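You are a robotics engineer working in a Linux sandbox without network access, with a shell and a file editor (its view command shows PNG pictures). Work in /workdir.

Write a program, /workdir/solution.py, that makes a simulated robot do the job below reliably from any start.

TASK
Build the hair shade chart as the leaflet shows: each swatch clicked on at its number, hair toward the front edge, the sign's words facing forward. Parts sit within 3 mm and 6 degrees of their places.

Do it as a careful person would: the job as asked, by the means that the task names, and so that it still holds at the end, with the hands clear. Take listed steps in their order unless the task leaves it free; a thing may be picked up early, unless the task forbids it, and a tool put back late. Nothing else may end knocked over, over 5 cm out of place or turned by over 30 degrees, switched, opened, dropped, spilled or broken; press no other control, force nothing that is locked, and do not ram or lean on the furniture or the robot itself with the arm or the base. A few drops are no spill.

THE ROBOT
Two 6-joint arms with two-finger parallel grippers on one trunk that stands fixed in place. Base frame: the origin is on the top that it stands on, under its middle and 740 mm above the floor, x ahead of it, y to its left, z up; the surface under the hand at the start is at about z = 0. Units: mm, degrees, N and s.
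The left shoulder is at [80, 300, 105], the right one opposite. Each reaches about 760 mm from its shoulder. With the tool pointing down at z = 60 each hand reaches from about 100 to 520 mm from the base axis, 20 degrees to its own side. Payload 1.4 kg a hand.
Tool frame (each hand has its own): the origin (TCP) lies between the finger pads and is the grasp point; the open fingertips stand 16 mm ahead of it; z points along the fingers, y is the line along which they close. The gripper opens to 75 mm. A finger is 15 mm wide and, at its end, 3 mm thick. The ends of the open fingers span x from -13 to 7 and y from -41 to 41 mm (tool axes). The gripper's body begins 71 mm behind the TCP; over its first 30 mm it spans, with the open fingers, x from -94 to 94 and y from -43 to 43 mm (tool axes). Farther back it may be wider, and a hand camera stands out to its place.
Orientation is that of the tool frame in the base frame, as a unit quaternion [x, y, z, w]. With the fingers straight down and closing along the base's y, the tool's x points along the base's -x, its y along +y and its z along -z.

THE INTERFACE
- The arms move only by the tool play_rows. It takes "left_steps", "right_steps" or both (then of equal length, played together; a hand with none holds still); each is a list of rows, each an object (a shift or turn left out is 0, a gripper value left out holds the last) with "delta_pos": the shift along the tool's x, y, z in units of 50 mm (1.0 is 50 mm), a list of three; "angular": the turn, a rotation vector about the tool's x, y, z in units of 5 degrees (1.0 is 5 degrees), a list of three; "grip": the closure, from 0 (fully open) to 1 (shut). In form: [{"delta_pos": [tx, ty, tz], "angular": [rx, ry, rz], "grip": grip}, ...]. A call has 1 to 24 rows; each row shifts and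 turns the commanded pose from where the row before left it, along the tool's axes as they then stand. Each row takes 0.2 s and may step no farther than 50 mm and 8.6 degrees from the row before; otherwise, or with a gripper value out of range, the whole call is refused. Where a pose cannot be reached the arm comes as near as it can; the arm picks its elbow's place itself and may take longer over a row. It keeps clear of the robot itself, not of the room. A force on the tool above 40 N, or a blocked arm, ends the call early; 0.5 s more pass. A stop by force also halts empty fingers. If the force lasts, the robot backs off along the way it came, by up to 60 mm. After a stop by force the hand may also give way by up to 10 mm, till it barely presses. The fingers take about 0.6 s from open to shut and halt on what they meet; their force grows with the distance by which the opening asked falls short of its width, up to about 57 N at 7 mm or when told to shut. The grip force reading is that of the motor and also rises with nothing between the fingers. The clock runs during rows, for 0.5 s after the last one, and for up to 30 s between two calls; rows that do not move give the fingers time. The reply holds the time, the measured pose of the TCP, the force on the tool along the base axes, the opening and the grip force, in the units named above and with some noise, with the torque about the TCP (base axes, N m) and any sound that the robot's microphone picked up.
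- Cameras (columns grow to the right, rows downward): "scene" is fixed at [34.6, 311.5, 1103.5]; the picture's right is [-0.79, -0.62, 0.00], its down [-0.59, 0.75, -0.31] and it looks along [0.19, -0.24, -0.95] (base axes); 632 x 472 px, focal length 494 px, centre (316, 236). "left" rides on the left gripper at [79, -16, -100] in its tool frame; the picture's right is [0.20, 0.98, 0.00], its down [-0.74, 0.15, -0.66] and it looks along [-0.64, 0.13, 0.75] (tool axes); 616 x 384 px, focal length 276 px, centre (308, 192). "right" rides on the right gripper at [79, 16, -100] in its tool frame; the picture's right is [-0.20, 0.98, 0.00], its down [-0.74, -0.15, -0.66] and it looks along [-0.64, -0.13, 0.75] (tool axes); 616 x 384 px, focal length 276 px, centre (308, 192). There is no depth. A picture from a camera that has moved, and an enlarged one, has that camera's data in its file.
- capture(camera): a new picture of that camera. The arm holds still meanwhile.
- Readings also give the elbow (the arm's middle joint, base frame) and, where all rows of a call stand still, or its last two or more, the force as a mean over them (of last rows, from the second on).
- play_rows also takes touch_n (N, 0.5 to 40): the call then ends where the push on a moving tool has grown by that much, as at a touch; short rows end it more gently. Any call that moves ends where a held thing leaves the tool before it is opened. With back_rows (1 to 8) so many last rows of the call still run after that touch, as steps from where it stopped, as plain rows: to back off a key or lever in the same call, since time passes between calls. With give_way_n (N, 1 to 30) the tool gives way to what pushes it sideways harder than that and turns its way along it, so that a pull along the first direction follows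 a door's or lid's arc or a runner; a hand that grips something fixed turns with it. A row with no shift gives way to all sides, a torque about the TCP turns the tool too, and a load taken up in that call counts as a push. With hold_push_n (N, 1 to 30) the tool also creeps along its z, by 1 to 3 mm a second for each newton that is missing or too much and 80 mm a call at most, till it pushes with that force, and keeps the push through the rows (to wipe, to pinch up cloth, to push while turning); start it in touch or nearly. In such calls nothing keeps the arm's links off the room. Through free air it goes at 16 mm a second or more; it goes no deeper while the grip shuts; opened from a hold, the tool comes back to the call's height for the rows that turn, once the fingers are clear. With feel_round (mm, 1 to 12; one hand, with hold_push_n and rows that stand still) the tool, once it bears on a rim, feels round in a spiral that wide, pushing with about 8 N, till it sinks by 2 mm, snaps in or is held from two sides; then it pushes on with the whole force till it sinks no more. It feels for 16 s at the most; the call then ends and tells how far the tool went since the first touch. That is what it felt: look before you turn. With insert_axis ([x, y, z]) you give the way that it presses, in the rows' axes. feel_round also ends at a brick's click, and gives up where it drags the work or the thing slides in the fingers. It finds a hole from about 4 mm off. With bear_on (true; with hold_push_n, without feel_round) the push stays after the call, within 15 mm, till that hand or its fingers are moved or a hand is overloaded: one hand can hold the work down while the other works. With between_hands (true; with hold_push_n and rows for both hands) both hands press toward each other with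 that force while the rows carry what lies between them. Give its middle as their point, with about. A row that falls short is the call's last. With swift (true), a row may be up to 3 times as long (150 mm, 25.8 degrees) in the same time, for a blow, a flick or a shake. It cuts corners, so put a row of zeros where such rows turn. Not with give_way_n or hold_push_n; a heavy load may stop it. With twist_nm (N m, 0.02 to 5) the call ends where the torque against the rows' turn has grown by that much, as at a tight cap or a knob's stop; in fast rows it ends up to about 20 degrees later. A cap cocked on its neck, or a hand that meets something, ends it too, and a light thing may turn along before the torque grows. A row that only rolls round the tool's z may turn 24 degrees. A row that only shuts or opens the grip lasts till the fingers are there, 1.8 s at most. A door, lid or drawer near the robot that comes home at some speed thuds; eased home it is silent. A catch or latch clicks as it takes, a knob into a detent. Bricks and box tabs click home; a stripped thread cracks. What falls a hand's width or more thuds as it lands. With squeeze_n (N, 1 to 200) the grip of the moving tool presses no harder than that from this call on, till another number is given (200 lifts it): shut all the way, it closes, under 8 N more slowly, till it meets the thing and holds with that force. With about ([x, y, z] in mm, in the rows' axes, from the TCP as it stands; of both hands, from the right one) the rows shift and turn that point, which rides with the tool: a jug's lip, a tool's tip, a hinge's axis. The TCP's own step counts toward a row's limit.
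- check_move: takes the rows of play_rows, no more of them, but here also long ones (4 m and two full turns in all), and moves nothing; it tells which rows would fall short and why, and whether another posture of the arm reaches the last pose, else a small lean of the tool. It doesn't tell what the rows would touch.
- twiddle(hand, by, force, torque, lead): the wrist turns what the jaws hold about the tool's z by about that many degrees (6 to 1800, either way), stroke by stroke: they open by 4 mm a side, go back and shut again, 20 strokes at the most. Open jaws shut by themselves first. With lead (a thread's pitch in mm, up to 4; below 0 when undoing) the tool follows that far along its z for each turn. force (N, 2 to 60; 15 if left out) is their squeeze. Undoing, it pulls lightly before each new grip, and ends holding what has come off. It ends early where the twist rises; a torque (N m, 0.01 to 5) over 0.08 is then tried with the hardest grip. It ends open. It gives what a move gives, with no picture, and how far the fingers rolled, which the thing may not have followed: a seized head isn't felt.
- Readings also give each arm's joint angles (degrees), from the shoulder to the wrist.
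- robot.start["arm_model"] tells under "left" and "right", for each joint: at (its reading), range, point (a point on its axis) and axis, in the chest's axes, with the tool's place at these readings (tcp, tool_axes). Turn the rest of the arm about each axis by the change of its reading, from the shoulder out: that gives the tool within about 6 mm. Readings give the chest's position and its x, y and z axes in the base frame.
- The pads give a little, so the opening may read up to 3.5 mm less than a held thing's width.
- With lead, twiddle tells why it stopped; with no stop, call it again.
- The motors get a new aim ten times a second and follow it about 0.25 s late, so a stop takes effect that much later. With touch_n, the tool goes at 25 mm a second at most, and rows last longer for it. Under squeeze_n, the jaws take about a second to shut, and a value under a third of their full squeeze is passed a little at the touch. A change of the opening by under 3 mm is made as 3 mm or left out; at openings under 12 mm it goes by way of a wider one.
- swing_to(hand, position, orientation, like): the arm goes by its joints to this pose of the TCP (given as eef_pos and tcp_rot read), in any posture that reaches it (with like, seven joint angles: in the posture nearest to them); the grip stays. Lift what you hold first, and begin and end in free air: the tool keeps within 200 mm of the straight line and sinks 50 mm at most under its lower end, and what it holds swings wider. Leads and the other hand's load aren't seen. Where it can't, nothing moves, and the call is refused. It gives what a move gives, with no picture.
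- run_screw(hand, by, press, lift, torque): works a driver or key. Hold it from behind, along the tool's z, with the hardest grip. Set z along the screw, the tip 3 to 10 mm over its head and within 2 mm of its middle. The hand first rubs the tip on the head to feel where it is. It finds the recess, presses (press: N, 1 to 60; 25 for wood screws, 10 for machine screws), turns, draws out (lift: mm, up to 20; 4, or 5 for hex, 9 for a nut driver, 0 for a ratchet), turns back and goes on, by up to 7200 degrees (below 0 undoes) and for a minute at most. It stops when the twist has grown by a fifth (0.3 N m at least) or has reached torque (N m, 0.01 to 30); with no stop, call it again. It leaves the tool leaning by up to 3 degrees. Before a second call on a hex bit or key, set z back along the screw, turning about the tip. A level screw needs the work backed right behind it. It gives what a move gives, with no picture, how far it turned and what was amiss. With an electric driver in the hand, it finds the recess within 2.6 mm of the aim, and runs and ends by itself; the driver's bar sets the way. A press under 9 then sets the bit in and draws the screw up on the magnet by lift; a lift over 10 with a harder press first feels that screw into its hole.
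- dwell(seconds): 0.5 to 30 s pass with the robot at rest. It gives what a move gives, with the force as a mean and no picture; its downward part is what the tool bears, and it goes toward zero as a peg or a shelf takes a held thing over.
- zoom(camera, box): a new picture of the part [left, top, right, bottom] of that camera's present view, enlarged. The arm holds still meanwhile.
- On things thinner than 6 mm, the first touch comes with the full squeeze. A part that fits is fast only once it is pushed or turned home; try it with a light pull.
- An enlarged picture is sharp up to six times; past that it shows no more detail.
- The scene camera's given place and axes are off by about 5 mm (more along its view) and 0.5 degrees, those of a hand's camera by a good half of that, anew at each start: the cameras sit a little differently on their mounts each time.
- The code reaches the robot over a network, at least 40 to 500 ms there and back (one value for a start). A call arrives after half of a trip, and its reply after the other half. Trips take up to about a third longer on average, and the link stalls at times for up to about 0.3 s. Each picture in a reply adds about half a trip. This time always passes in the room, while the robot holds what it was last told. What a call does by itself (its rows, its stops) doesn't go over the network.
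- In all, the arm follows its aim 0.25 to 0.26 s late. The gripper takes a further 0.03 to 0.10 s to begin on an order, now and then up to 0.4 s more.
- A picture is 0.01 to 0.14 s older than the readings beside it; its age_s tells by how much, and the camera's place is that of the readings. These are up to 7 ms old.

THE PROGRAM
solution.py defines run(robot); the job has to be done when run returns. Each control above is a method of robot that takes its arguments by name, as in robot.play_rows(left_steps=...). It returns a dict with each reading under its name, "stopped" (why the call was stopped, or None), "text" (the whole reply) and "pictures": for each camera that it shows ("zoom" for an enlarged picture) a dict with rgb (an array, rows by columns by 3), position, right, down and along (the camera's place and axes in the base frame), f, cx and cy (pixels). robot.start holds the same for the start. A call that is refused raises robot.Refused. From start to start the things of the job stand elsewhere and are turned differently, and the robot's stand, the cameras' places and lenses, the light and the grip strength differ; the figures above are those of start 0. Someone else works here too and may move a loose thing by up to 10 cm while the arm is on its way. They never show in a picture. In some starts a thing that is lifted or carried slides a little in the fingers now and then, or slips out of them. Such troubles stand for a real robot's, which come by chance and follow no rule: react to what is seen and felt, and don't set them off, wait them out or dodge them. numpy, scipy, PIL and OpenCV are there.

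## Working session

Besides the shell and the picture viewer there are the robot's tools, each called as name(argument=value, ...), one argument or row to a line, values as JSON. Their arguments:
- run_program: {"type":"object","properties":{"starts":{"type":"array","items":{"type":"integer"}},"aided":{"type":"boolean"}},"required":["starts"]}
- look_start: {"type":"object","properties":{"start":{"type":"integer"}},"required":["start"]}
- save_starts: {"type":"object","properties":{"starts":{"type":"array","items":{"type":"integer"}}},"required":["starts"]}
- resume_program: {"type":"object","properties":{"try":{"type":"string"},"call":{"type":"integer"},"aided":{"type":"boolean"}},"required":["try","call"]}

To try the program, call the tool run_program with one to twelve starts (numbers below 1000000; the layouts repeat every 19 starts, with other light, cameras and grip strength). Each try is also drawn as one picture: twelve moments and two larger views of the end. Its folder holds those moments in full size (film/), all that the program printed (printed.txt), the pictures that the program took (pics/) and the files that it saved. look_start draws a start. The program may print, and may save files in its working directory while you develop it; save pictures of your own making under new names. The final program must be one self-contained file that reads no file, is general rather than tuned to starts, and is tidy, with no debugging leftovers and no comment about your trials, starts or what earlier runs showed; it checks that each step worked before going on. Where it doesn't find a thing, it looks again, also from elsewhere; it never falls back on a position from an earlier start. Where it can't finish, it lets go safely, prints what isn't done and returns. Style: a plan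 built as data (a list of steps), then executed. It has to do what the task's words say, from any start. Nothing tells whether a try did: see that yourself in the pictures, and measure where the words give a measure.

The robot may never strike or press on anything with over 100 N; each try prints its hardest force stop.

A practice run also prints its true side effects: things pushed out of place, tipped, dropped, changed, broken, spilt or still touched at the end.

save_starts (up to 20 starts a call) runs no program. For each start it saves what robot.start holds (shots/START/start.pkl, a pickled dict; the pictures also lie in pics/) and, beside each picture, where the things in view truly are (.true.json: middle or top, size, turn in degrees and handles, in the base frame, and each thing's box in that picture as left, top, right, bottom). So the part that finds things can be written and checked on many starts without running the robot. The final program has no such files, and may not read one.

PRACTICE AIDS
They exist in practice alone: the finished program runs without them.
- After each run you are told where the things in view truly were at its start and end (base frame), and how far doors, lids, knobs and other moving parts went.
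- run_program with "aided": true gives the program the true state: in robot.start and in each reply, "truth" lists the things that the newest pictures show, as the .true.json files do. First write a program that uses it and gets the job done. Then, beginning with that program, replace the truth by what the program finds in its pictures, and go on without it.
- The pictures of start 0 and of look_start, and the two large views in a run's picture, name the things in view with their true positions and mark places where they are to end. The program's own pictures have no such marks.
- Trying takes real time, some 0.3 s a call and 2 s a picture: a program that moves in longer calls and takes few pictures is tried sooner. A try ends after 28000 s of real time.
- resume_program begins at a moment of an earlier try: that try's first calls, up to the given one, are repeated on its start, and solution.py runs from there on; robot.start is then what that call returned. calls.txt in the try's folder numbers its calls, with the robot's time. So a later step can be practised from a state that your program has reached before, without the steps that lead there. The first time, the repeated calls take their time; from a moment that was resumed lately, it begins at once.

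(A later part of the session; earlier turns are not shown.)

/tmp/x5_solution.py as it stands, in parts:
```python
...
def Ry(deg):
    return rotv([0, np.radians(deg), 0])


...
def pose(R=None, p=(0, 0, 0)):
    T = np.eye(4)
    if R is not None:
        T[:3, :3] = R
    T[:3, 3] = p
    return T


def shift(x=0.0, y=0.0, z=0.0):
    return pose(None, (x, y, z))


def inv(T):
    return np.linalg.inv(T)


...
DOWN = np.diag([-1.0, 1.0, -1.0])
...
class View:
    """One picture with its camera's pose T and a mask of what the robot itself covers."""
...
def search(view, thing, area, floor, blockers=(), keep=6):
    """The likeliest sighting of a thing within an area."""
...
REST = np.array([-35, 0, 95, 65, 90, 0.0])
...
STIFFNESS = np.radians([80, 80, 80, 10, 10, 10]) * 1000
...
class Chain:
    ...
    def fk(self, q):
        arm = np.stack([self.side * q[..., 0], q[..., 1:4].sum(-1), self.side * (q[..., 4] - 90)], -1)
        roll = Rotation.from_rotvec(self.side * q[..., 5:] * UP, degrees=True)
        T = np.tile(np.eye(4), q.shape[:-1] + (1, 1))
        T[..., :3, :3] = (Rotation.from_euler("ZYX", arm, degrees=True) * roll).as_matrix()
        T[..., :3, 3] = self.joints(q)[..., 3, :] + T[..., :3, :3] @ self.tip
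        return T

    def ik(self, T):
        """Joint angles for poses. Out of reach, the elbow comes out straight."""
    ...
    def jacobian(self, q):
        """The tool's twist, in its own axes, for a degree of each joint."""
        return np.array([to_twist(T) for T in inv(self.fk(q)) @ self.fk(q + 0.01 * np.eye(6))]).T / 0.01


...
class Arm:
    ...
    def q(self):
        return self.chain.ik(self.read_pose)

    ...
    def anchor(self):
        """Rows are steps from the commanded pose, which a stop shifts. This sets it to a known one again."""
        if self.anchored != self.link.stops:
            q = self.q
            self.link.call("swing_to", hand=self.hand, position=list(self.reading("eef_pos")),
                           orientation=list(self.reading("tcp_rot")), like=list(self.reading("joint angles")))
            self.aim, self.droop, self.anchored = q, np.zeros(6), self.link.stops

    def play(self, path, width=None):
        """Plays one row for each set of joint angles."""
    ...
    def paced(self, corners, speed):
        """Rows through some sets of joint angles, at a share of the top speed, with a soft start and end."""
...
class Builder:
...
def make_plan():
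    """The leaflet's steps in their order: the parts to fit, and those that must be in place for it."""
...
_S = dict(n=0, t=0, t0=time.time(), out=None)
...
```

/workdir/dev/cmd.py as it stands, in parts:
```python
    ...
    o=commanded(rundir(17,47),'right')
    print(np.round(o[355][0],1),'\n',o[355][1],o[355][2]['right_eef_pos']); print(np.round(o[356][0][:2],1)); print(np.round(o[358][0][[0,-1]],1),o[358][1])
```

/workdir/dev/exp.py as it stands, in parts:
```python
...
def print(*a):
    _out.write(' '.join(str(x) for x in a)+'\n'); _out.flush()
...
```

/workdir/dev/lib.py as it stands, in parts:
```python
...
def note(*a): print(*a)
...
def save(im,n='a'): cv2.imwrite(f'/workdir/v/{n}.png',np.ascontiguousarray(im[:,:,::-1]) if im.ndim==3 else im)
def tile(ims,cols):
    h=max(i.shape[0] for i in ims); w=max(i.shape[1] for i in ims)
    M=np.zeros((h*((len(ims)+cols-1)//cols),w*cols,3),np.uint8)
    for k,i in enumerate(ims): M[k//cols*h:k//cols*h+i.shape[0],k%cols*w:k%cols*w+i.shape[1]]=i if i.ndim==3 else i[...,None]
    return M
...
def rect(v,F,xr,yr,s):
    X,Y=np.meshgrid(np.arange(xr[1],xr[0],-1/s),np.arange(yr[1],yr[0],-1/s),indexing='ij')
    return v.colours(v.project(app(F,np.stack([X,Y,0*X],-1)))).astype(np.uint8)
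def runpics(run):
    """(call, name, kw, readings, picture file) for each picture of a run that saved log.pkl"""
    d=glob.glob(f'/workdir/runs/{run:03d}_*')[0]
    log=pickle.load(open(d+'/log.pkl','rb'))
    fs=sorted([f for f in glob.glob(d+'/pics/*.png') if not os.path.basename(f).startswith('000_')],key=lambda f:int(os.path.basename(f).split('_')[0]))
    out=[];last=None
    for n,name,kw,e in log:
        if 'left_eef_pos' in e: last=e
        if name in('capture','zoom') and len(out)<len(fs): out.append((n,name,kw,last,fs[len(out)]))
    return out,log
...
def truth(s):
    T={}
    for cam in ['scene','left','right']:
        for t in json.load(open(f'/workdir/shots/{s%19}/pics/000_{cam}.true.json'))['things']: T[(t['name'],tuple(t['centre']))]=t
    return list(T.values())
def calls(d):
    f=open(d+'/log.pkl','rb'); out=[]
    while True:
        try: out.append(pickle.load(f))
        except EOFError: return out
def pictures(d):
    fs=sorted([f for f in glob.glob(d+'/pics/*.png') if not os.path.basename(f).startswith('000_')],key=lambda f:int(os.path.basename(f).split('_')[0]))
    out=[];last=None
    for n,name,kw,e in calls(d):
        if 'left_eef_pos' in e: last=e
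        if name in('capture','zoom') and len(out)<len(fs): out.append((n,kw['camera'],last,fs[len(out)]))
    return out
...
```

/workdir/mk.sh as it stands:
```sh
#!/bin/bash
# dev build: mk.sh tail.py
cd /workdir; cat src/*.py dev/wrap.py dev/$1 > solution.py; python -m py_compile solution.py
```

```bash
cd /workdir && cut -c1-200 runs/018_start47/out.txt | sed 's/the arm would meet the robot.s body/BODY/' | grep -v "^ " | head -75
```

```text
4 6 [[-148. 173.] [ -88. 118.] [ 2. 175.] [ -88. 88.] [ 2. 178.] [-118. 118.]]
5 9 right 10 20 None  None
5 9 right 10 40 None  None
5 9 right 10 60 [100.75 10. 60. 80. 90. 0. ] BODY [[ 47.62 -235.21 365.08] [ 8.51 -29.23 505.31]]
5 9 right 10 80 [95. 10. 80. 80. 90. 0.] BODY [[ 54.16 -234.31 365.08] [ 32.81 9.74 425.14]]
5 9 right 10 100 [ 87.75 10. 100. 65. 90. 0. ] BODY [[ 62.48 -234.11 365.08] [ 72.33 16.45 337.73]]
5 9 right 17 20 None  None
5 9 right 17 40 None  None
5 9 right 17 60 None  None
5 9 right 17 80 [93.5 17. 80. 78. 90. 0. ] BODY [[ 53.97 -202.9 357.56] [ 38.68 47.11 387.31]]
5 9 right 17 100 [ 84.75 17. 100. 58. 90. 0. ] BODY [[ 68.79 -203.12 357.56] [ 91.26 41.39 299.85]]
5 9 right 24 20 None  None
5 9 right 24 40 None  None
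5 9 right 24 60 None  None
5 9 right 24 80 [100. 24. 80. 71. 90. 0.] BODY [[ 37.78 -174.46 346.27] [ -6.02 73.94 345.28]]
5 9 right 24 100 [ 85. 24. 100. 51. 90. 0.] BODY [[ 71. -173.01 346.27] [ 91.63 62.77 259.07]]
5 9 right 31 20 None  None
5 9 right 31 40 None  None
5 9 right 31 60 [102. 31. 60. 80. 90. 0.] BODY [[ 27.47 -147.34 331.39] [ -23.67 93.27 387.16]]
5 9 right 31 80 [96.5 31. 80. 64. 90. 0. ] BODY [[ 42.24 -144.94 331.39] [ 13.92 103.69 299.66]]
5 9 right 31 100 [ 86.5 31. 100. 44. 90. 0. ] BODY [[ 69.42 -144.22 331.39] [ 83.11 79.65 215.99]]
5 9 right 38 20 None  None
5 9 right 38 40 [102.5 38. 40. 80. 90. 0. ] BODY [[ 20.39 -121.7 313.13] [ -28.77 100.06 422.81]]
5 9 right 38 60 [98.5 38. 60. 77. 90. 0. ] BODY [[ 32.92 -119.37 313.13] [ -4.17 128.82 338.51]]
5 9 right 38 80 [91.75 38. 80. 57. 90. 0. ] BODY [[ 54.33 -117.45 313.13] [ 46.86 126.93 251.15]]
5 9 right 38 100 [ 87. 38. 100. 37. 90. 0.] BODY [[ 69.45 -117.62 313.13] [ 80.37 90.65 171.26]]
5 9 right 45 20 None  None
5 9 right 45 40 None  None
5 9 right 45 60 [99.75 45. 60. 70. 90. 0. ] BODY [[ 24.9 -96.21 291.77] [-17.81 152.32 286.38]]
5 9 right 45 80 [79.25 45. 80. 50. 90. 0. ] BODY [[ 98.45 -96.86 291.77] [142.31 134.14 200.45]]
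5 9 right 45 100 [ 84.25 45. 100. 30. 90. 0. ] BODY [[ 80.61 -94.27 291.77] [ 99.61 94.49 125.54]]
5 9 right 52 20 [82.25 52. 20. 80. 90. 0. ] the arm would meet the other arm [[ 90.65 -73.95 267.63] [119.57 138.52 400.45]]
5 9 right 52 40 [85. 52. 40. 80. 90. 0.] the arm would meet the other arm [[ 79.77 -72.74 267.63] [101.3 173.25 319.1 ]]
5 9 right 52 60 [78.75 52. 60. 63. 90. 0. ] BODY [[104.39 -76.25 267.63] [153.09 168.59 231.55]]
5 9 right 52 80 [83.75 52. 80. 43. 90. 0. ] BODY [[ 84.72 -73.23 267.63] [108.92 147.7 148.34]]
5 9 right 52 100 [ 85.25 52. 100. 23. 90. 0. ] BODY [[ 78.78 -72.65 267.63] [ 92.7 94.81 79.52]]
5 9 right 59 20 [80. 59. 20. 80. 90. 0.] the arm would meet the other arm [[102.67 -57.36 241.07] [142.44 168.18 346.77]]
5 9 right 59 40 [79. 59. 40. 76. 90. 0.] the arm would meet the other arm [[106.89 -58.14 241.07] [154.85 188.6 262.06]]
5 9 right 59 60 [81.75 59. 60. 56. 90. 0. ] the arm would meet the other arm [[ 95.24 -56.16 241.07] [130.16 184.7 174.83]]
5 9 right 59 80 [82.5 59. 80. 36. 90. 0. ] BODY [[ 92.05 -55.72 241.07] [118.94 148.56 95.58]]
5 9 right 59 100 [ 90.75 59. 100. 16. 90. 0. ] BODY [[ 56.68 -53.64 241.07] [ 54.79 90.22 33.88]]
5 9 right 66 20 [78.5 66. 20. 80. 90. 0. ] the arm would meet the other arm [[111.97 -43.97 212.48] [159.86 191.4 289.48]]
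5 9 right 66 40 [79. 66. 40. 69. 90. 0.] BODY [[109.73 -43.53 212.48] [157.83 203.88 202.68]]
5 9 right 66 60 [82.75 66. 60. 49. 90. 0. ] BODY [[ 92.86 -40.82 212.48] [122.33 190.81 117.07]]
5 9 right 66 80 [85.5 66. 80. 29. 90. 0. ] BODY [[ 80.39 -39.54 212.48] [ 95.05 146.67 42.96]]
5 9 right 66 100 [ 88.75 66. 100. 9. 90. 0. ] BODY [[ 65.6 -38.79 212.48] [ 68.16 78.72 -10.7 ]]
5 9 right 73 20 [78.75 73. 20. 80. 90. 0. ] BODY [[113.05 -32.68 182.28] [161.39 210.35 229.44]]
5 9 right 73 40 [82. 73. 40. 62. 90. 0.] the arm would meet the other arm [[ 97.82 -30.09 182.28] [132.47 216.45 141.85]]
5 9 right 73 60 [81. 73. 60. 42. 90. 0.] BODY [[102.52 -30.8 182.28] [136.96 186.62 59.13]]
5 9 right 73 80 [89. 73. 80. 22. 90. 0.] BODY [[ 64.66 -27.48 182.28] [ 67.53 137.22 -8.73]]
5 9 right 73 100 [ 87.5 73. 100. 2. 90. 0. ] BODY [[ 71.78 -27.7 182.28] [ 75.69 61.68 -53.55]]
5 9 right 80 20 [81.75 80. 20. 75. 90. 0. ] the arm would meet the other arm [[100.08 -22.82 150.94] [136.19 226.27 167.55]]
5 9 right 80 40 [80.75 80. 40. 55. 90. 0. ] BODY [[104.91 -23.56 150.94] [143.83 215.48 80.47]]
5 9 right 80 60 [83. 80. 60. 35. 90. 0.] BODY [[ 94.02 -22. 150.94] [118.82 179.96 1.88]]
5 9 right 80 80 [87.5 80. 80. 15. 90. 0. ] BODY [[ 72.11 -20.18 150.94] [ 78.23 119.91 -58.72]]
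5 9 right 80 100 [ 84. 80. 100. -5. 90. 0.] BODY [[ 89.17 -21.45 150.94] [ 95.44 38.28 -94.04]]
6 19 [[-148. 173.] [ -88. 118.] [ 2. 175.] [ -88. 88.] [ 2. 178.] [-118. 118.]]
7 22 left 24 40 None  None
7 22 left 24 80 [100. 24. 80. 71. 90. 0.] BODY [[ 37.78 174.63 346.34] [ -6.01 -73.7 345.25]]
7 22 left 45 40 None  None
7 22 left 45 80 [79.25 45. 80. 50. 90. 0. ] BODY [[ 98.46 97. 291.83] [ 142.3 -133.9 200.44]]
7 22 left 59 40 [79. 59. 40. 76. 90. 0.] the arm would meet the other arm [[ 106.91 58.27 241.11] [ 154.86 -188.41 262. ]]
7 22 left 59 80 [82.5 59. 80. 36. 90. 0. ] BODY [[ 92.06 55.85 241.11] [ 118.94 -148.32 95.58]]
7 22 left 73 40 [82. 73. 40. 62. 90. 0.] the arm would meet the other arm [[ 97.83 30.22 182.31] [ 132.47 -216.25 141.79]]
7 22 left 73 80 [88.75 73. 80. 22. 90. 0. ] BODY [[ 65.85 27.63 182.31] [ 69.44 -136.94 -8.72]]
```

```bash
cd /workdir && cat > dev/x5.py <<'E'
import re
def run(robot):
    _S['robot']=robot
    b=Builder(robot,[p for s in make_plan() for p in s.parts]); out=[]
    for arm in b.arms: arm.anchor(); arm.play(arm.paced([REST],1))
    arm=b.arms[1]; ch=arm.chain
    home=np.array([55,30,60,80,90,55.]); arm.play(arm.paced([home],1))
    for x in (180,195,210,225,240):
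        for y in (60,100,140,170,200,230):
            row=[]
            for lean in (-15,0,15,30):
                R=Ry(-lean)@DOWN; top=np.array([x,y,37.]); T=pose(R,top-R@(1,0,16)); q=ch.ik(T)
                wrench=np.r_[np.array([0,0,-1])@R, np.degrees(1)**-1*np.cross(top-T[:3,3],[0,0,-1])@R]
                lead=np.degrees(ch.jacobian(q).T@wrench)/STIFFNESS
                Q=np.vstack([np.linspace(arm.aim,ch.ik(shift(z=60)@T),7),ch.ik(shift(z=20)@T),q+np.outer(np.arange(0,40,3),lead)])
                P=ch.fk(Q); rows=[{"delta_pos": list(v[:3] / 50), "angular": list(v[3:] / 5)} for v in map(to_twist, inv(P[:-1]) @ P[1:])]
                r=robot.check_move(right_steps=rows); m=re.search(r'\(row (\d+): ([^;]*)',r['text'])
                row.append('%d: q0 %.0f %s'%(lean,q[0],'ok' if not m else '%d N %s'%(3*(int(m.group(1))-8),m.group(2)[-9:])))
            note(x,y,' | '.join(row))
    raise RuntimeError('experiment over')
E
./mk.sh x5.py; cd dev; python - <<'E'
exec(open('lib.py').read())
for s in range(19):
    for t in truth(s):
        if t['name']=='chart base': print(s,t['centre'],t.get('turn'),end='; ');break
print(Ry(-15)@DOWN)
E
```

```text
0 [346.0, 61.0, 15.0] None; 1 [339.0, 110.0, 15.0] None; 2 [330.0, 70.0, 15.0] None; 3 [341.0, 93.0, 15.0] None; 4 [345.0, 85.0, 15.0] None; 5 [341.0, 60.0, 15.0] None; 6 [343.0, 55.0, 15.0] None; 7 [348.0, 92.0, 15.0] None; 8 [347.0, 56.0, 15.0] None; 9 [295.0, 102.0, 15.0] None; 10 [355.0, 52.0, 15.0] None; 11 [337.0, 48.0, 15.0] None; 12 [336.0, 15.0, 15.0] None; 13 [332.0, 13.0, 15.0] None; 14 [350.0, 13.0, 15.0] None; 15 [338.0, 38.0, 15.0] None; 16 [345.0, 15.0, 15.0] None; 17 [339.0, 67.0, 15.0] None; 18 [346.0, 69.0, 15.0] None; [[-0.97  0.    0.26]
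 [ 0.    1.    0.  ]
 [-0.26  0.   -0.97]]
```

run_program(
  starts=[47],
)

```text
start 47: the program crashed; ended at 19 s after 125 calls; force stops 0; side effects: none; picture: runs/019_start47/film.png
truly, at the start (base frame, mm): chart base middle [295.0, 102.0, 15.0], turned -91.0 degrees; sign post middle [392.0, -221.0, 41.0], turned 139.0 degrees; chart sign middle [420.0, -190.0, 37.0], turned -90.0 degrees; fashion shade strip middle [285.0, 430.0, 16.0], turned -90.0 degrees; natural shade strip middle [177.0, 430.0, 16.0], turned -90.0 degrees; warm shade strip middle [393.0, 430.0, 16.0], turned -90.0 degrees; hair swatch middle [240.0, -263.0, 14.0], turned -44.0 degrees; hair swatch middle [335.0, -188.0, 14.0], turned -90.0 degrees; hair swatch middle [163.0, -135.0, 14.0], turned -90.0 degrees; hair swatch middle [249.0, -82.0, 14.0], turned -90.0 degrees; hair swatch middle [343.0, -83.0, 14.0], turned -127.0 degrees; hair swatch middle [166.0, -242.0, 14.0], turned 67.0 degrees; hair swatch middle [249.0, -135.0, 14.0], turned -90.0 degrees; hair swatch middle [249.0, -188.0, 14.0], turned -90.0 degrees; hair swatch middle [163.0, -188.0, 14.0], turned -90.0 degrees; hair swatch middle [335.0, -241.0, 14.0], turned -90.0 degrees
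truly, at the end (base frame, mm): chart base middle [295.0, 102.0, 15.0], turned -91.0 degrees; sign post middle [392.0, -221.0, 41.0], turned 139.0 degrees; sign post middle [172.0, -356.0, 35.0], turned -62.0 degrees; chart sign middle [420.0, -190.0, 37.0], turned -90.0 degrees; fashion shade strip middle [285.0, 430.0, 16.0], turned -90.0 degrees; natural shade strip middle [177.0, 430.0, 16.0], turned -90.0 degrees; warm shade strip middle [393.0, 430.0, 16.0], turned -90.0 degrees; hair swatch middle [335.0, -188.0, 14.0], turned -90.0 degrees; hair swatch middle [163.0, -135.0, 14.0], turned -90.0 degrees; hair swatch middle [249.0, -82.0, 14.0], turned -90.0 degrees; hair swatch middle [343.0, -83.0, 14.0], turned -127.0 degrees; hair swatch middle [166.0, -242.0, 14.0], turned 67.0 degrees; hair swatch middle [249.0, -135.0, 14.0], turned -90.0 degrees; hair swatch middle [249.0, -188.0, 14.0], turned -90.0 degrees; hair swatch middle [163.0, -188.0, 14.0], turned -90.0 degrees; hair swatch middle [335.0, -241.0, 14.0], turned -90.0 degrees
Traceback (most recent call last):
  File "solution.py", line 1908, in run
    raise RuntimeError('experiment over')
RuntimeError: experiment over
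```

```bash
cd /workdir && cut -c1-200 runs/019_start47/out.txt | cut -d' ' -f3-
```

```text
180 60 -15: q0 60 ok | 0: q0 65 ok | 15: q0 72 ok | 30: q0 79 24 N ot's body
180 100 -15: q0 62 -12 N shoulder) | 0: q0 68 ok | 15: q0 74 ok | 30: q0 80 ok
180 140 -15: q0 64 -15 N shoulder) | 0: q0 69 -12 N shoulder) | 15: q0 75 ok | 30: q0 81 ok
180 170 -15: q0 66 -15 N shoulder) | 0: q0 71 -15 N shoulder) | 15: q0 76 -15 N shoulder) | 30: q0 82 -6 N shoulder)
180 200 -15: q0 67 -15 N shoulder) | 0: q0 72 -15 N shoulder) | 15: q0 77 -12 N shoulder) | 30: q0 82 -12 N shoulder)
180 230 -15: q0 68 -15 N shoulder) | 0: q0 73 -15 N shoulder) | 15: q0 78 -12 N shoulder) | 30: q0 83 -12 N shoulder)
195 60 -15: q0 58 -6 N shoulder) | 0: q0 63 ok | 15: q0 70 ok | 30: q0 77 27 N ot's body
195 100 -15: q0 61 -12 N shoulder) | 0: q0 66 ok | 15: q0 72 ok | 30: q0 78 ok
195 140 -15: q0 63 -15 N shoulder) | 0: q0 68 -15 N shoulder) | 15: q0 73 ok | 30: q0 79 ok
195 170 -15: q0 64 -15 N shoulder) | 0: q0 69 -15 N shoulder) | 15: q0 74 -15 N shoulder) | 30: q0 80 -6 N shoulder)
195 200 -15: q0 66 -15 N shoulder) | 0: q0 70 -15 N shoulder) | 15: q0 75 -12 N shoulder) | 30: q0 81 -12 N shoulder)
195 230 -15: q0 67 -15 N shoulder) | 0: q0 71 -15 N shoulder) | 15: q0 76 -12 N shoulder) | 30: q0 81 -9 N shoulder)
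210 60 -15: q0 56 -9 N shoulder) | 0: q0 62 ok | 15: q0 68 ok | 30: q0 75 30 N ot's body
210 100 -15: q0 59 -15 N shoulder) | 0: q0 64 ok | 15: q0 70 ok | 30: q0 76 ok
210 140 -15: q0 61 -15 N shoulder) | 0: q0 66 -15 N shoulder) | 15: q0 72 ok | 30: q0 77 ok
210 170 -15: q0 63 -15 N shoulder) | 0: q0 67 -15 N shoulder) | 15: q0 73 -12 N shoulder) | 30: q0 78 15 N ot's body
210 200 -15: q0 64 -15 N shoulder) | 0: q0 69 -15 N shoulder) | 15: q0 74 -12 N shoulder) | 30: q0 79 -12 N shoulder)
210 230 -15: q0 66 -15 N shoulder) | 0: q0 70 -15 N shoulder) | 15: q0 75 -12 N shoulder) | 30: q0 80 9 N ot's body
225 60 -15: q0 55 -9 N shoulder) | 0: q0 60 ok | 15: q0 66 ok | 30: q0 73 33 N ot's body
225 100 -15: q0 57 -18 N shoulder) | 0: q0 62 -6 N shoulder) | 15: q0 68 ok | 30: q0 74 ok
225 140 -15: q0 60 -15 N shoulder) | 0: q0 64 -15 N shoulder) | 15: q0 70 -6 N shoulder) | 30: q0 76 ok
225 170 -15: q0 61 -15 N shoulder) | 0: q0 66 -15 N shoulder) | 15: q0 71 -12 N shoulder) | 30: q0 76 15 N ot's body
225 200 -15: q0 63 -15 N shoulder) | 0: q0 67 -15 N shoulder) | 15: q0 72 -12 N shoulder) | 30: q0 77 12 N ot's body
225 230 -15: q0 64 -15 N shoulder) | 0: q0 68 -15 N shoulder) | 15: q0 73 -12 N shoulder) | 30: q0 78 9 N ot's body
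240 60 -15: q0 53 -12 N shoulder) | 0: q0 58 ok | 15: q0 64 ok | 30: q0 70 39 N ot's body
240 100 -15: q0 56 -15 N shoulder) | 0: q0 61 -9 N shoulder) | 15: q0 66 ok | 30: q0 72 ok
240 140 -15: q0 58 -15 N shoulder) | 0: q0 63 -15 N shoulder) | 15: q0 68 -9 N shoulder) | 30: q0 74 ok
240 170 -15: q0 60 -15 N shoulder) | 0: q0 64 -15 N shoulder) | 15: q0 69 -12 N shoulder) | 30: q0 75 ok
240 200 -15: q0 62 -15 N shoulder) | 0: q0 66 -15 N shoulder) | 15: q0 71 -12 N shoulder) | 30: q0 76 12 N ot's body
240 230 -15: q0 63 -15 N shoulder) | 0: q0 67 -12 N shoulder) | 15: q0 72 -12 N shoulder) | 30: q0 76 9 N ot's body
```

```bash
cd /workdir && awk '$1>=236 && $1<=256' runs/017_start40/out.txt | grep -v -E "confirm" | cut -c1-200; echo; awk '$1>=106 && $1<=128' runs/017_start47/out.txt | grep -v -E "confirm" | cut -c1-200; python - <<'E'
import cv2,numpy as np,glob
fs=sorted(glob.glob('runs/017_start40/s02[34]*_[lh]*.jpg'))[-3:]+sorted(glob.glob('runs/017_start47/s01[012]*_[lh]*.jpg'))[:3]
print(fs)
ims=[cv2.resize(cv2.imread(f)[40:280,150:450],None,fx=2,fy=2,interpolation=cv2.INTER_CUBIC) for f in fs]
cv2.imwrite('/workdir/v/a.png',np.vstack([np.hstack(ims[:3]),np.hstack(ims[3:6])]))
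E
```

```text
236 496    !! {'heard': 'snap'}
236 496   pressed 24 True
236 496 == CHECKPOINT swatch 6.4 real 1232 cpu 96
236 496  move right 0.7 True [330.01 91.77 20.2 ] 1 0 grip [ 0. 0. -1.] [-4. 0. 9.5]
238 500   look right False [-0.07 -0.28 0.05 -0.03 0.05 -0.03] sigma [1.59 1.58 1.47 0.4 0.41 0.39] 0.75 860
238 500   lying swatch 6.4 [-0.02 -0.03 0.01 -0.51 -0.16 -0.74] [0.78 0.9 0.56]
239 504    settle [ 1.71 0.25 3.02 -0.03 0.08 -0.06] [-0.07 0.02 -0.77 0.69 0.03 -0.02] [ 0. -0.33 0.9 -0.71 -0.04 -0.1 ]
240 507    settle [ 0.6 -0.39 0.57 -0.04 -0.15 -0.05] [ 0.12 0.26 -0.31 0.21 0.03 0.18] [-0.02 -0.32 0.4 -0.27 -0.03 -0.11]
241 508   width 18.5
245 515   look right True [ 0.98 1.24 -0.63 0.27 0.43 0.03] sigma [1.88 1.75 1.7 0.41 0.41 0.42] 0.69 936
245 515   in hand swatch 6.4 [ 1.04 -0.1 -0.24 -0.02 0.61 0.02] [0.19 0.88 0.43]
247 519    settle [ 0.8 -0.04 -0.05 -0.04 0.05 -0.17] [-0.06 0.22 -0.41 0.2 0.06 0.1 ] [ 0.02 -0.23 0.26 -0.2 -0.02 -0.05]
248 519   look right True [-1.2 0.51 -0.64 0.05 -0.01 0.03] sigma [1.21 1.22 1.21 0.33 0.34 0.32] 0.68 893
248 519   in hand swatch 6.4 [ 1.66 -0.17 0. 0.02 -0.77 -0.03] [0.17 0.84 0.24]
249 519   aim [0. 0.] [[-2.51 -0.33 -0.6 ]]
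250 523    settle [-2.19 8.82 0.11 -2.02 -0.68 -0.25] [-0.2 -0.04 0.15 1.92 0.66 0.03] [-0. -0.15 0.04 -0.13 0. -0.01]
250 523 SETBACK the hand is held up

106 213 == CHECKPOINT swatch 1.0 real 518 cpu 65
106 213  move right 2.27 False [ 323.92 -447.82 0. ] -100 0 grip [ 0.13 0. -0.99] [-1. 0. 9.5]
109 220   look right False [-0.32 0.28 -0.61 -0.25 0.25 0.08] sigma [2.58 2.65 1.95 0.55 0.57 0.5 ] 0.74 1388
109 220   lying swatch 1.0 [-0.43 -0.14 0.46 0.34 0.01 -0.03] [0.63 0.85 0.58]
110 224    settle [-0.22 0.2 -0.09 -0.09 0.04 0.01] [-0.02 -0.09 0.1 -0.08 0.06 -0.03] [0. 0. 0. 0. 0. 0.]
111 226   width 18.3
116 234   look right False [0. 0. 0. 0. 0. 0.] sigma [3.65 3.54 2.64 0.69 0.73 0.58] 0.0 0
116 234   look right False [0. 0. 0. 0. 0. 0.] sigma [9.12 8.85 6.6 1.73 1.82 1.45] 0.0 0
116 234   in hand swatch 1.0 [-0.31 -0.05 0.44 -0. -0.2 -0. ] [0.19 0.76 0.13]
120 239 == CHECKPOINT swatch 1.0 real 585 cpu 70
120 239  move right 1.18 True [372.97 180.65 20.2 ] -1 0 grip [ 0.5 0. -0.87] [-4. 0. 9.5]
123 246   look right False [-1.6 -1.76 0.63 -0.62 0.61 -1.58] sigma [3.15 3.62 2.73 0.7 0.67 0.68] 0.81 170
123 246   lying swatch 1.0 [ 0.1 0.05 -0.48 -0.06 -0.33 -0.21] [0.65 0.89 0.64]
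124 250    settle [ 1.25 -0.54 -1.6 0.15 0.26 0.31] [-0.04 0.16 0.21 -0.26 -0.27 -0.29] [-0.01 -0.03 0.03 -0.03 0.02 -0.01]
125 252    settle [ 1.6 -0.52 -1.4 0.04 0.43 0.11] [-0.03 0.05 0.24 -0.32 -0.43 -0.16] [-0.02 0.03 0.11 -0.12 -0.08 -0.13]
126 253    !! {'stopped': 'stopped in row 1 (right hand): the force on the tool passed its limit at 40 N (the readings are from after the stop); the commanded pose is now the measured one'}
126 253 SETBACK stopped in row 1 (right hand): the force on the tool passed its limit at 40 N (the readings are from after the stop); the commanded pose is now the measured one
128 256 == CHECKPOINT swatch 1.0 real 614 cpu 71
['runs/017_start40/s0238_lying.jpg', 'runs/017_start40/s0245_held.jpg', 'runs/017_start40/s0248_held.jpg', 'runs/017_start47/s0109_lying.jpg', 'runs/017_start47/s0116_held.jpg', 'runs/017_start47/s0123_lying.jpg']
```

View /workdir/v/a.png

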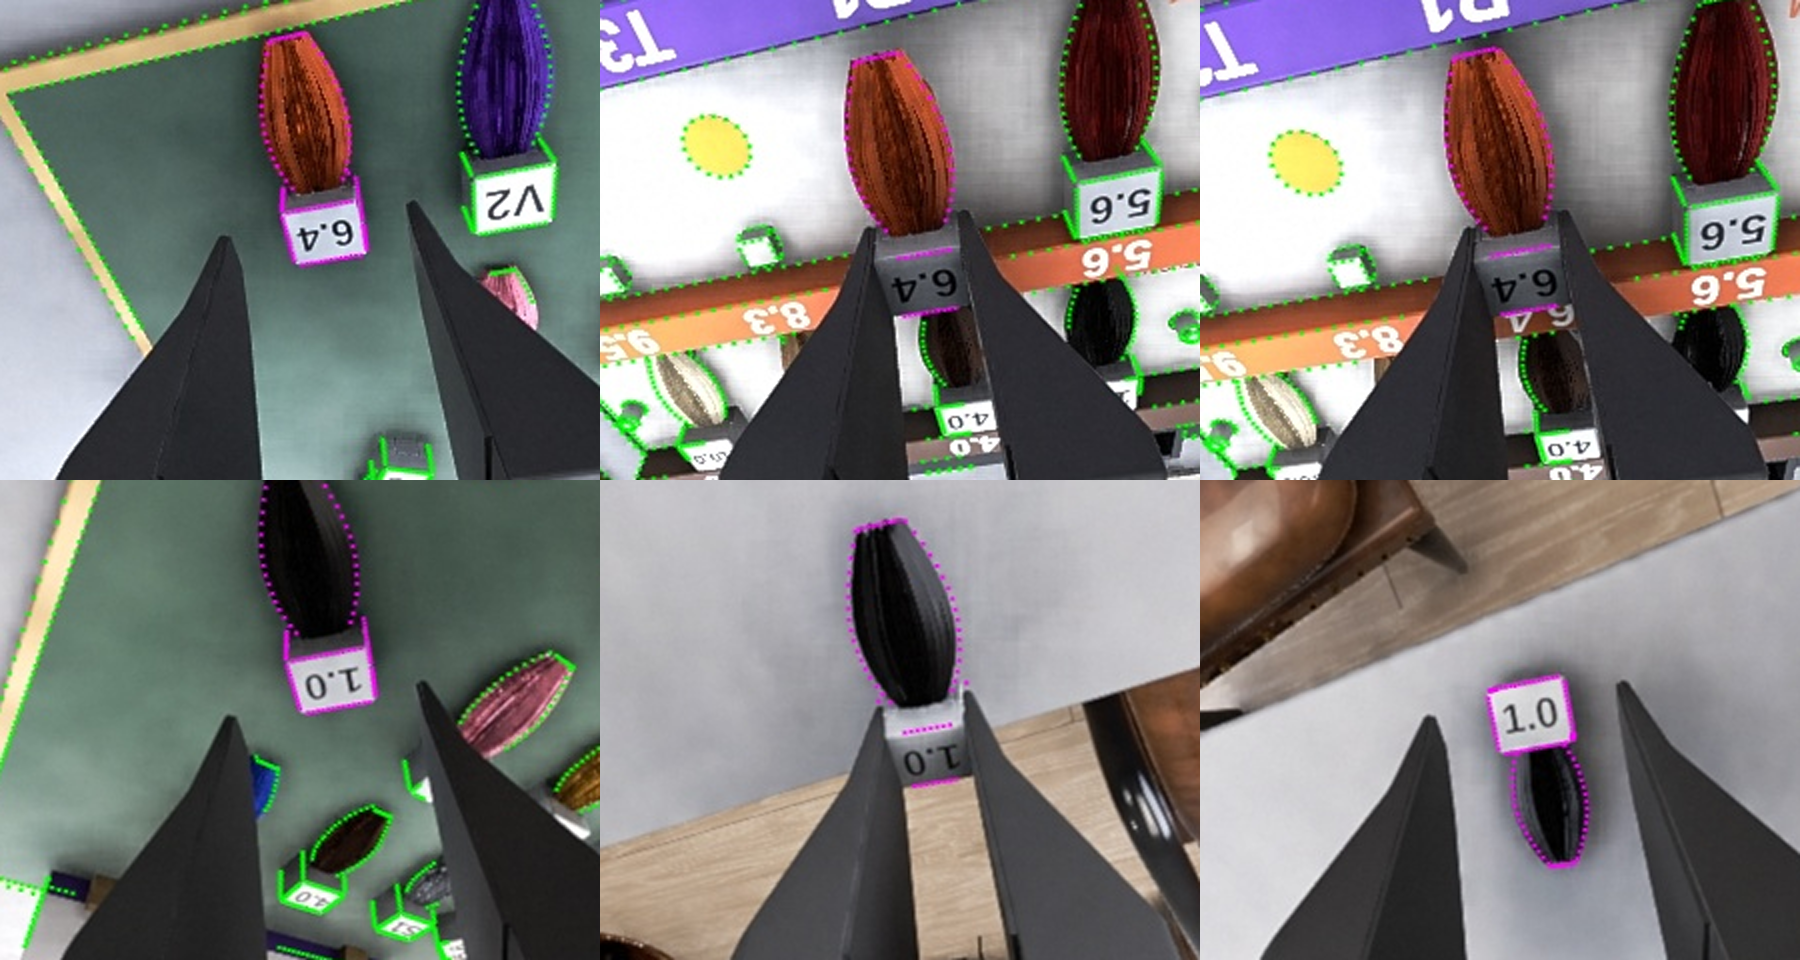

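```bash
cd /workdir/dev && python - <<'E'
exec(open('lib.py').read())
for d,ns in (('017_start40',(247,249,250,251,252)),('017_start47',(124,125,126,127))):
    C=calls('/workdir/runs/'+d)
    for c in C:
        if c[0] in ns: print(c[0],c[1],len(c[2].get('right_steps',[])), {k[6:]:v for k,v in c[3].items() if k in('t','right_eef_pos','right_joint angles','right_wrist_force','right_wrist_torque','right_gripper_width')})
ims=[]
for s in (0,1,9,12,3,14):
    p=pickle.load(open(f'/workdir/shots/{s}/start.pkl','rb'))['pictures']['scene']; v=View(p)
    b=[t for t in truth(s) if t['name']=='chart base'][0]['centre']
    im=rect(v,shift(b[0],b[1],0),(-500,500),(-750,750),0.55)
    for y in (-600,-500,500,600): cv2.line(im,(int((750-y)*.55),0),(int((750-y)*.55),550),(255,0,0),1)
    for x in (-300,300): cv2.line(im,(0,int((500-x)*.55)),(825,int((500-x)*.55)),(255,0,0),1)
    cv2.putText(im,str((s,b)),(5,15),0,.5,(255,255,0)); ims.append(im)
save(tile(ims,2))
E
grep -E "chart \[" ../runs/017_start40/out.txt | cut -c1-120; ls ../runs/017_start40 | grep -v -E "^[cs][0-9]"
```

```text
247 play_rows 12 {'': 519.4, 'eef_pos': [311.2, 108.0, 55.1], 'wrist_force': [1.6, 0.7, -0.1], 'wrist_torque': [-0.02, 0.01, -0.01], 'gripper_width': 21.1, 'joint angles': [53.2, 56.0, 0.0, 38.1, 82.3, 87.4, 54.9]}
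249 zoom 0 {}
250 play_rows 9 {'': 523.4, 'eef_pos': [316.5, 117.0, 56.3], 'wrist_force': [-2.4, -0.7, -0.5], 'wrist_torque': [0.09, -0.07, 0.0], 'gripper_width': 21.1, 'joint angles': [52.8, 58.8, 0.0, 32.7, 83.6, 85.9, 54.5]}
251 play_rows 2 {'': 524.7, 'eef_pos': [316.5, 116.9, 56.2], 'wrist_force': [-2.6, -1.0, -0.6], 'wrist_torque': [0.06, -0.08, -0.02], 'gripper_width': 21.1, 'joint angles': [52.8, 58.9, 0.0, 32.7, 83.6, 85.9, 54.5]}
252 play_rows 7 {'': 526.9, 'eef_pos': [336.8, 149.2, 96.6], 'wrist_force': [0.7, 0.8, -0.6], 'wrist_torque': [0.12, -0.07, 0.02], 'gripper_width': 21.1, 'joint angles': [53.0, 61.4, 0.0, 19.1, 83.3, 85.3, 54.5]}
124 play_rows 13 {'': 249.6, 'eef_pos': [323.0, -441.9, 17.2], 'wrist_force': [0.4, -0.6, 1.2], 'wrist_torque': [0.01, -0.01, 0.0], 'gripper_width': 35.4, 'joint angles': [-4.5, 14.0, 0.0, 125.7, 42.6, 120.0, -81.1]}
125 play_rows 9 {'': 252.1, 'eef_pos': [322.9, -442.3, 17.2], 'wrist_force': [0.3, -0.7, 0.9], 'wrist_torque': [0.02, -0.02, 0.01], 'gripper_width': 35.4, 'joint angles': [-4.5, 14.2, 0.0, 125.6, 42.7, 120.2, -81.1]}
126 play_rows 2 {'': 253.0, 'eef_pos': [323.8, -444.2, 19.9], 'wrist_force': [0.5, 0.4, 0.2], 'wrist_torque': [-0.01, -0.02, -0.01], 'gripper_width': 18.5, 'joint angles': [-4.5, 13.9, 0.0, 125.7, 42.5, 121.0, -81.1]}
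127 play_rows 3 {'': 254.3, 'eef_pos': [324.0, -443.2, 18.9], 'wrist_force': [0.0, 0.7, 1.0], 'wrist_torque': [0.04, 0.01, -0.04], 'gripper_width': 31.5, 'joint angles': [-4.5, 13.9, 0.0, 125.7, 42.4, 120.6, -81.2]}
102 214   chart [-0.15 -0.08 0. -0. -0. -0.02] 0.62 2311
209 428   chart [-0.12 -0.06 0. -0. -0. 0. ] 0.65 2607
272 551   chart [ 9.62 11.99 0. -0. -0. -0.99] 0.65 2688
363 734   chart [-0.02 -0. 0. -0. -0. 0.01] 0.67 2910
475 966   chart [-0.05 -0.07 0. -0. -0. 0.04] 0.66 3207
567 1186   chart [ 0.03 0.02 0. -0. -0. 0.02] 0.66 3396
618 1293   chart [ 0. -0.01 0. -0. -0. -0.02] 0.66 3430
calls.txt
film.png
log.pkl
out.txt
printed.txt
scene.pkl
sights.pkl
solution.py
spy.pkl
```

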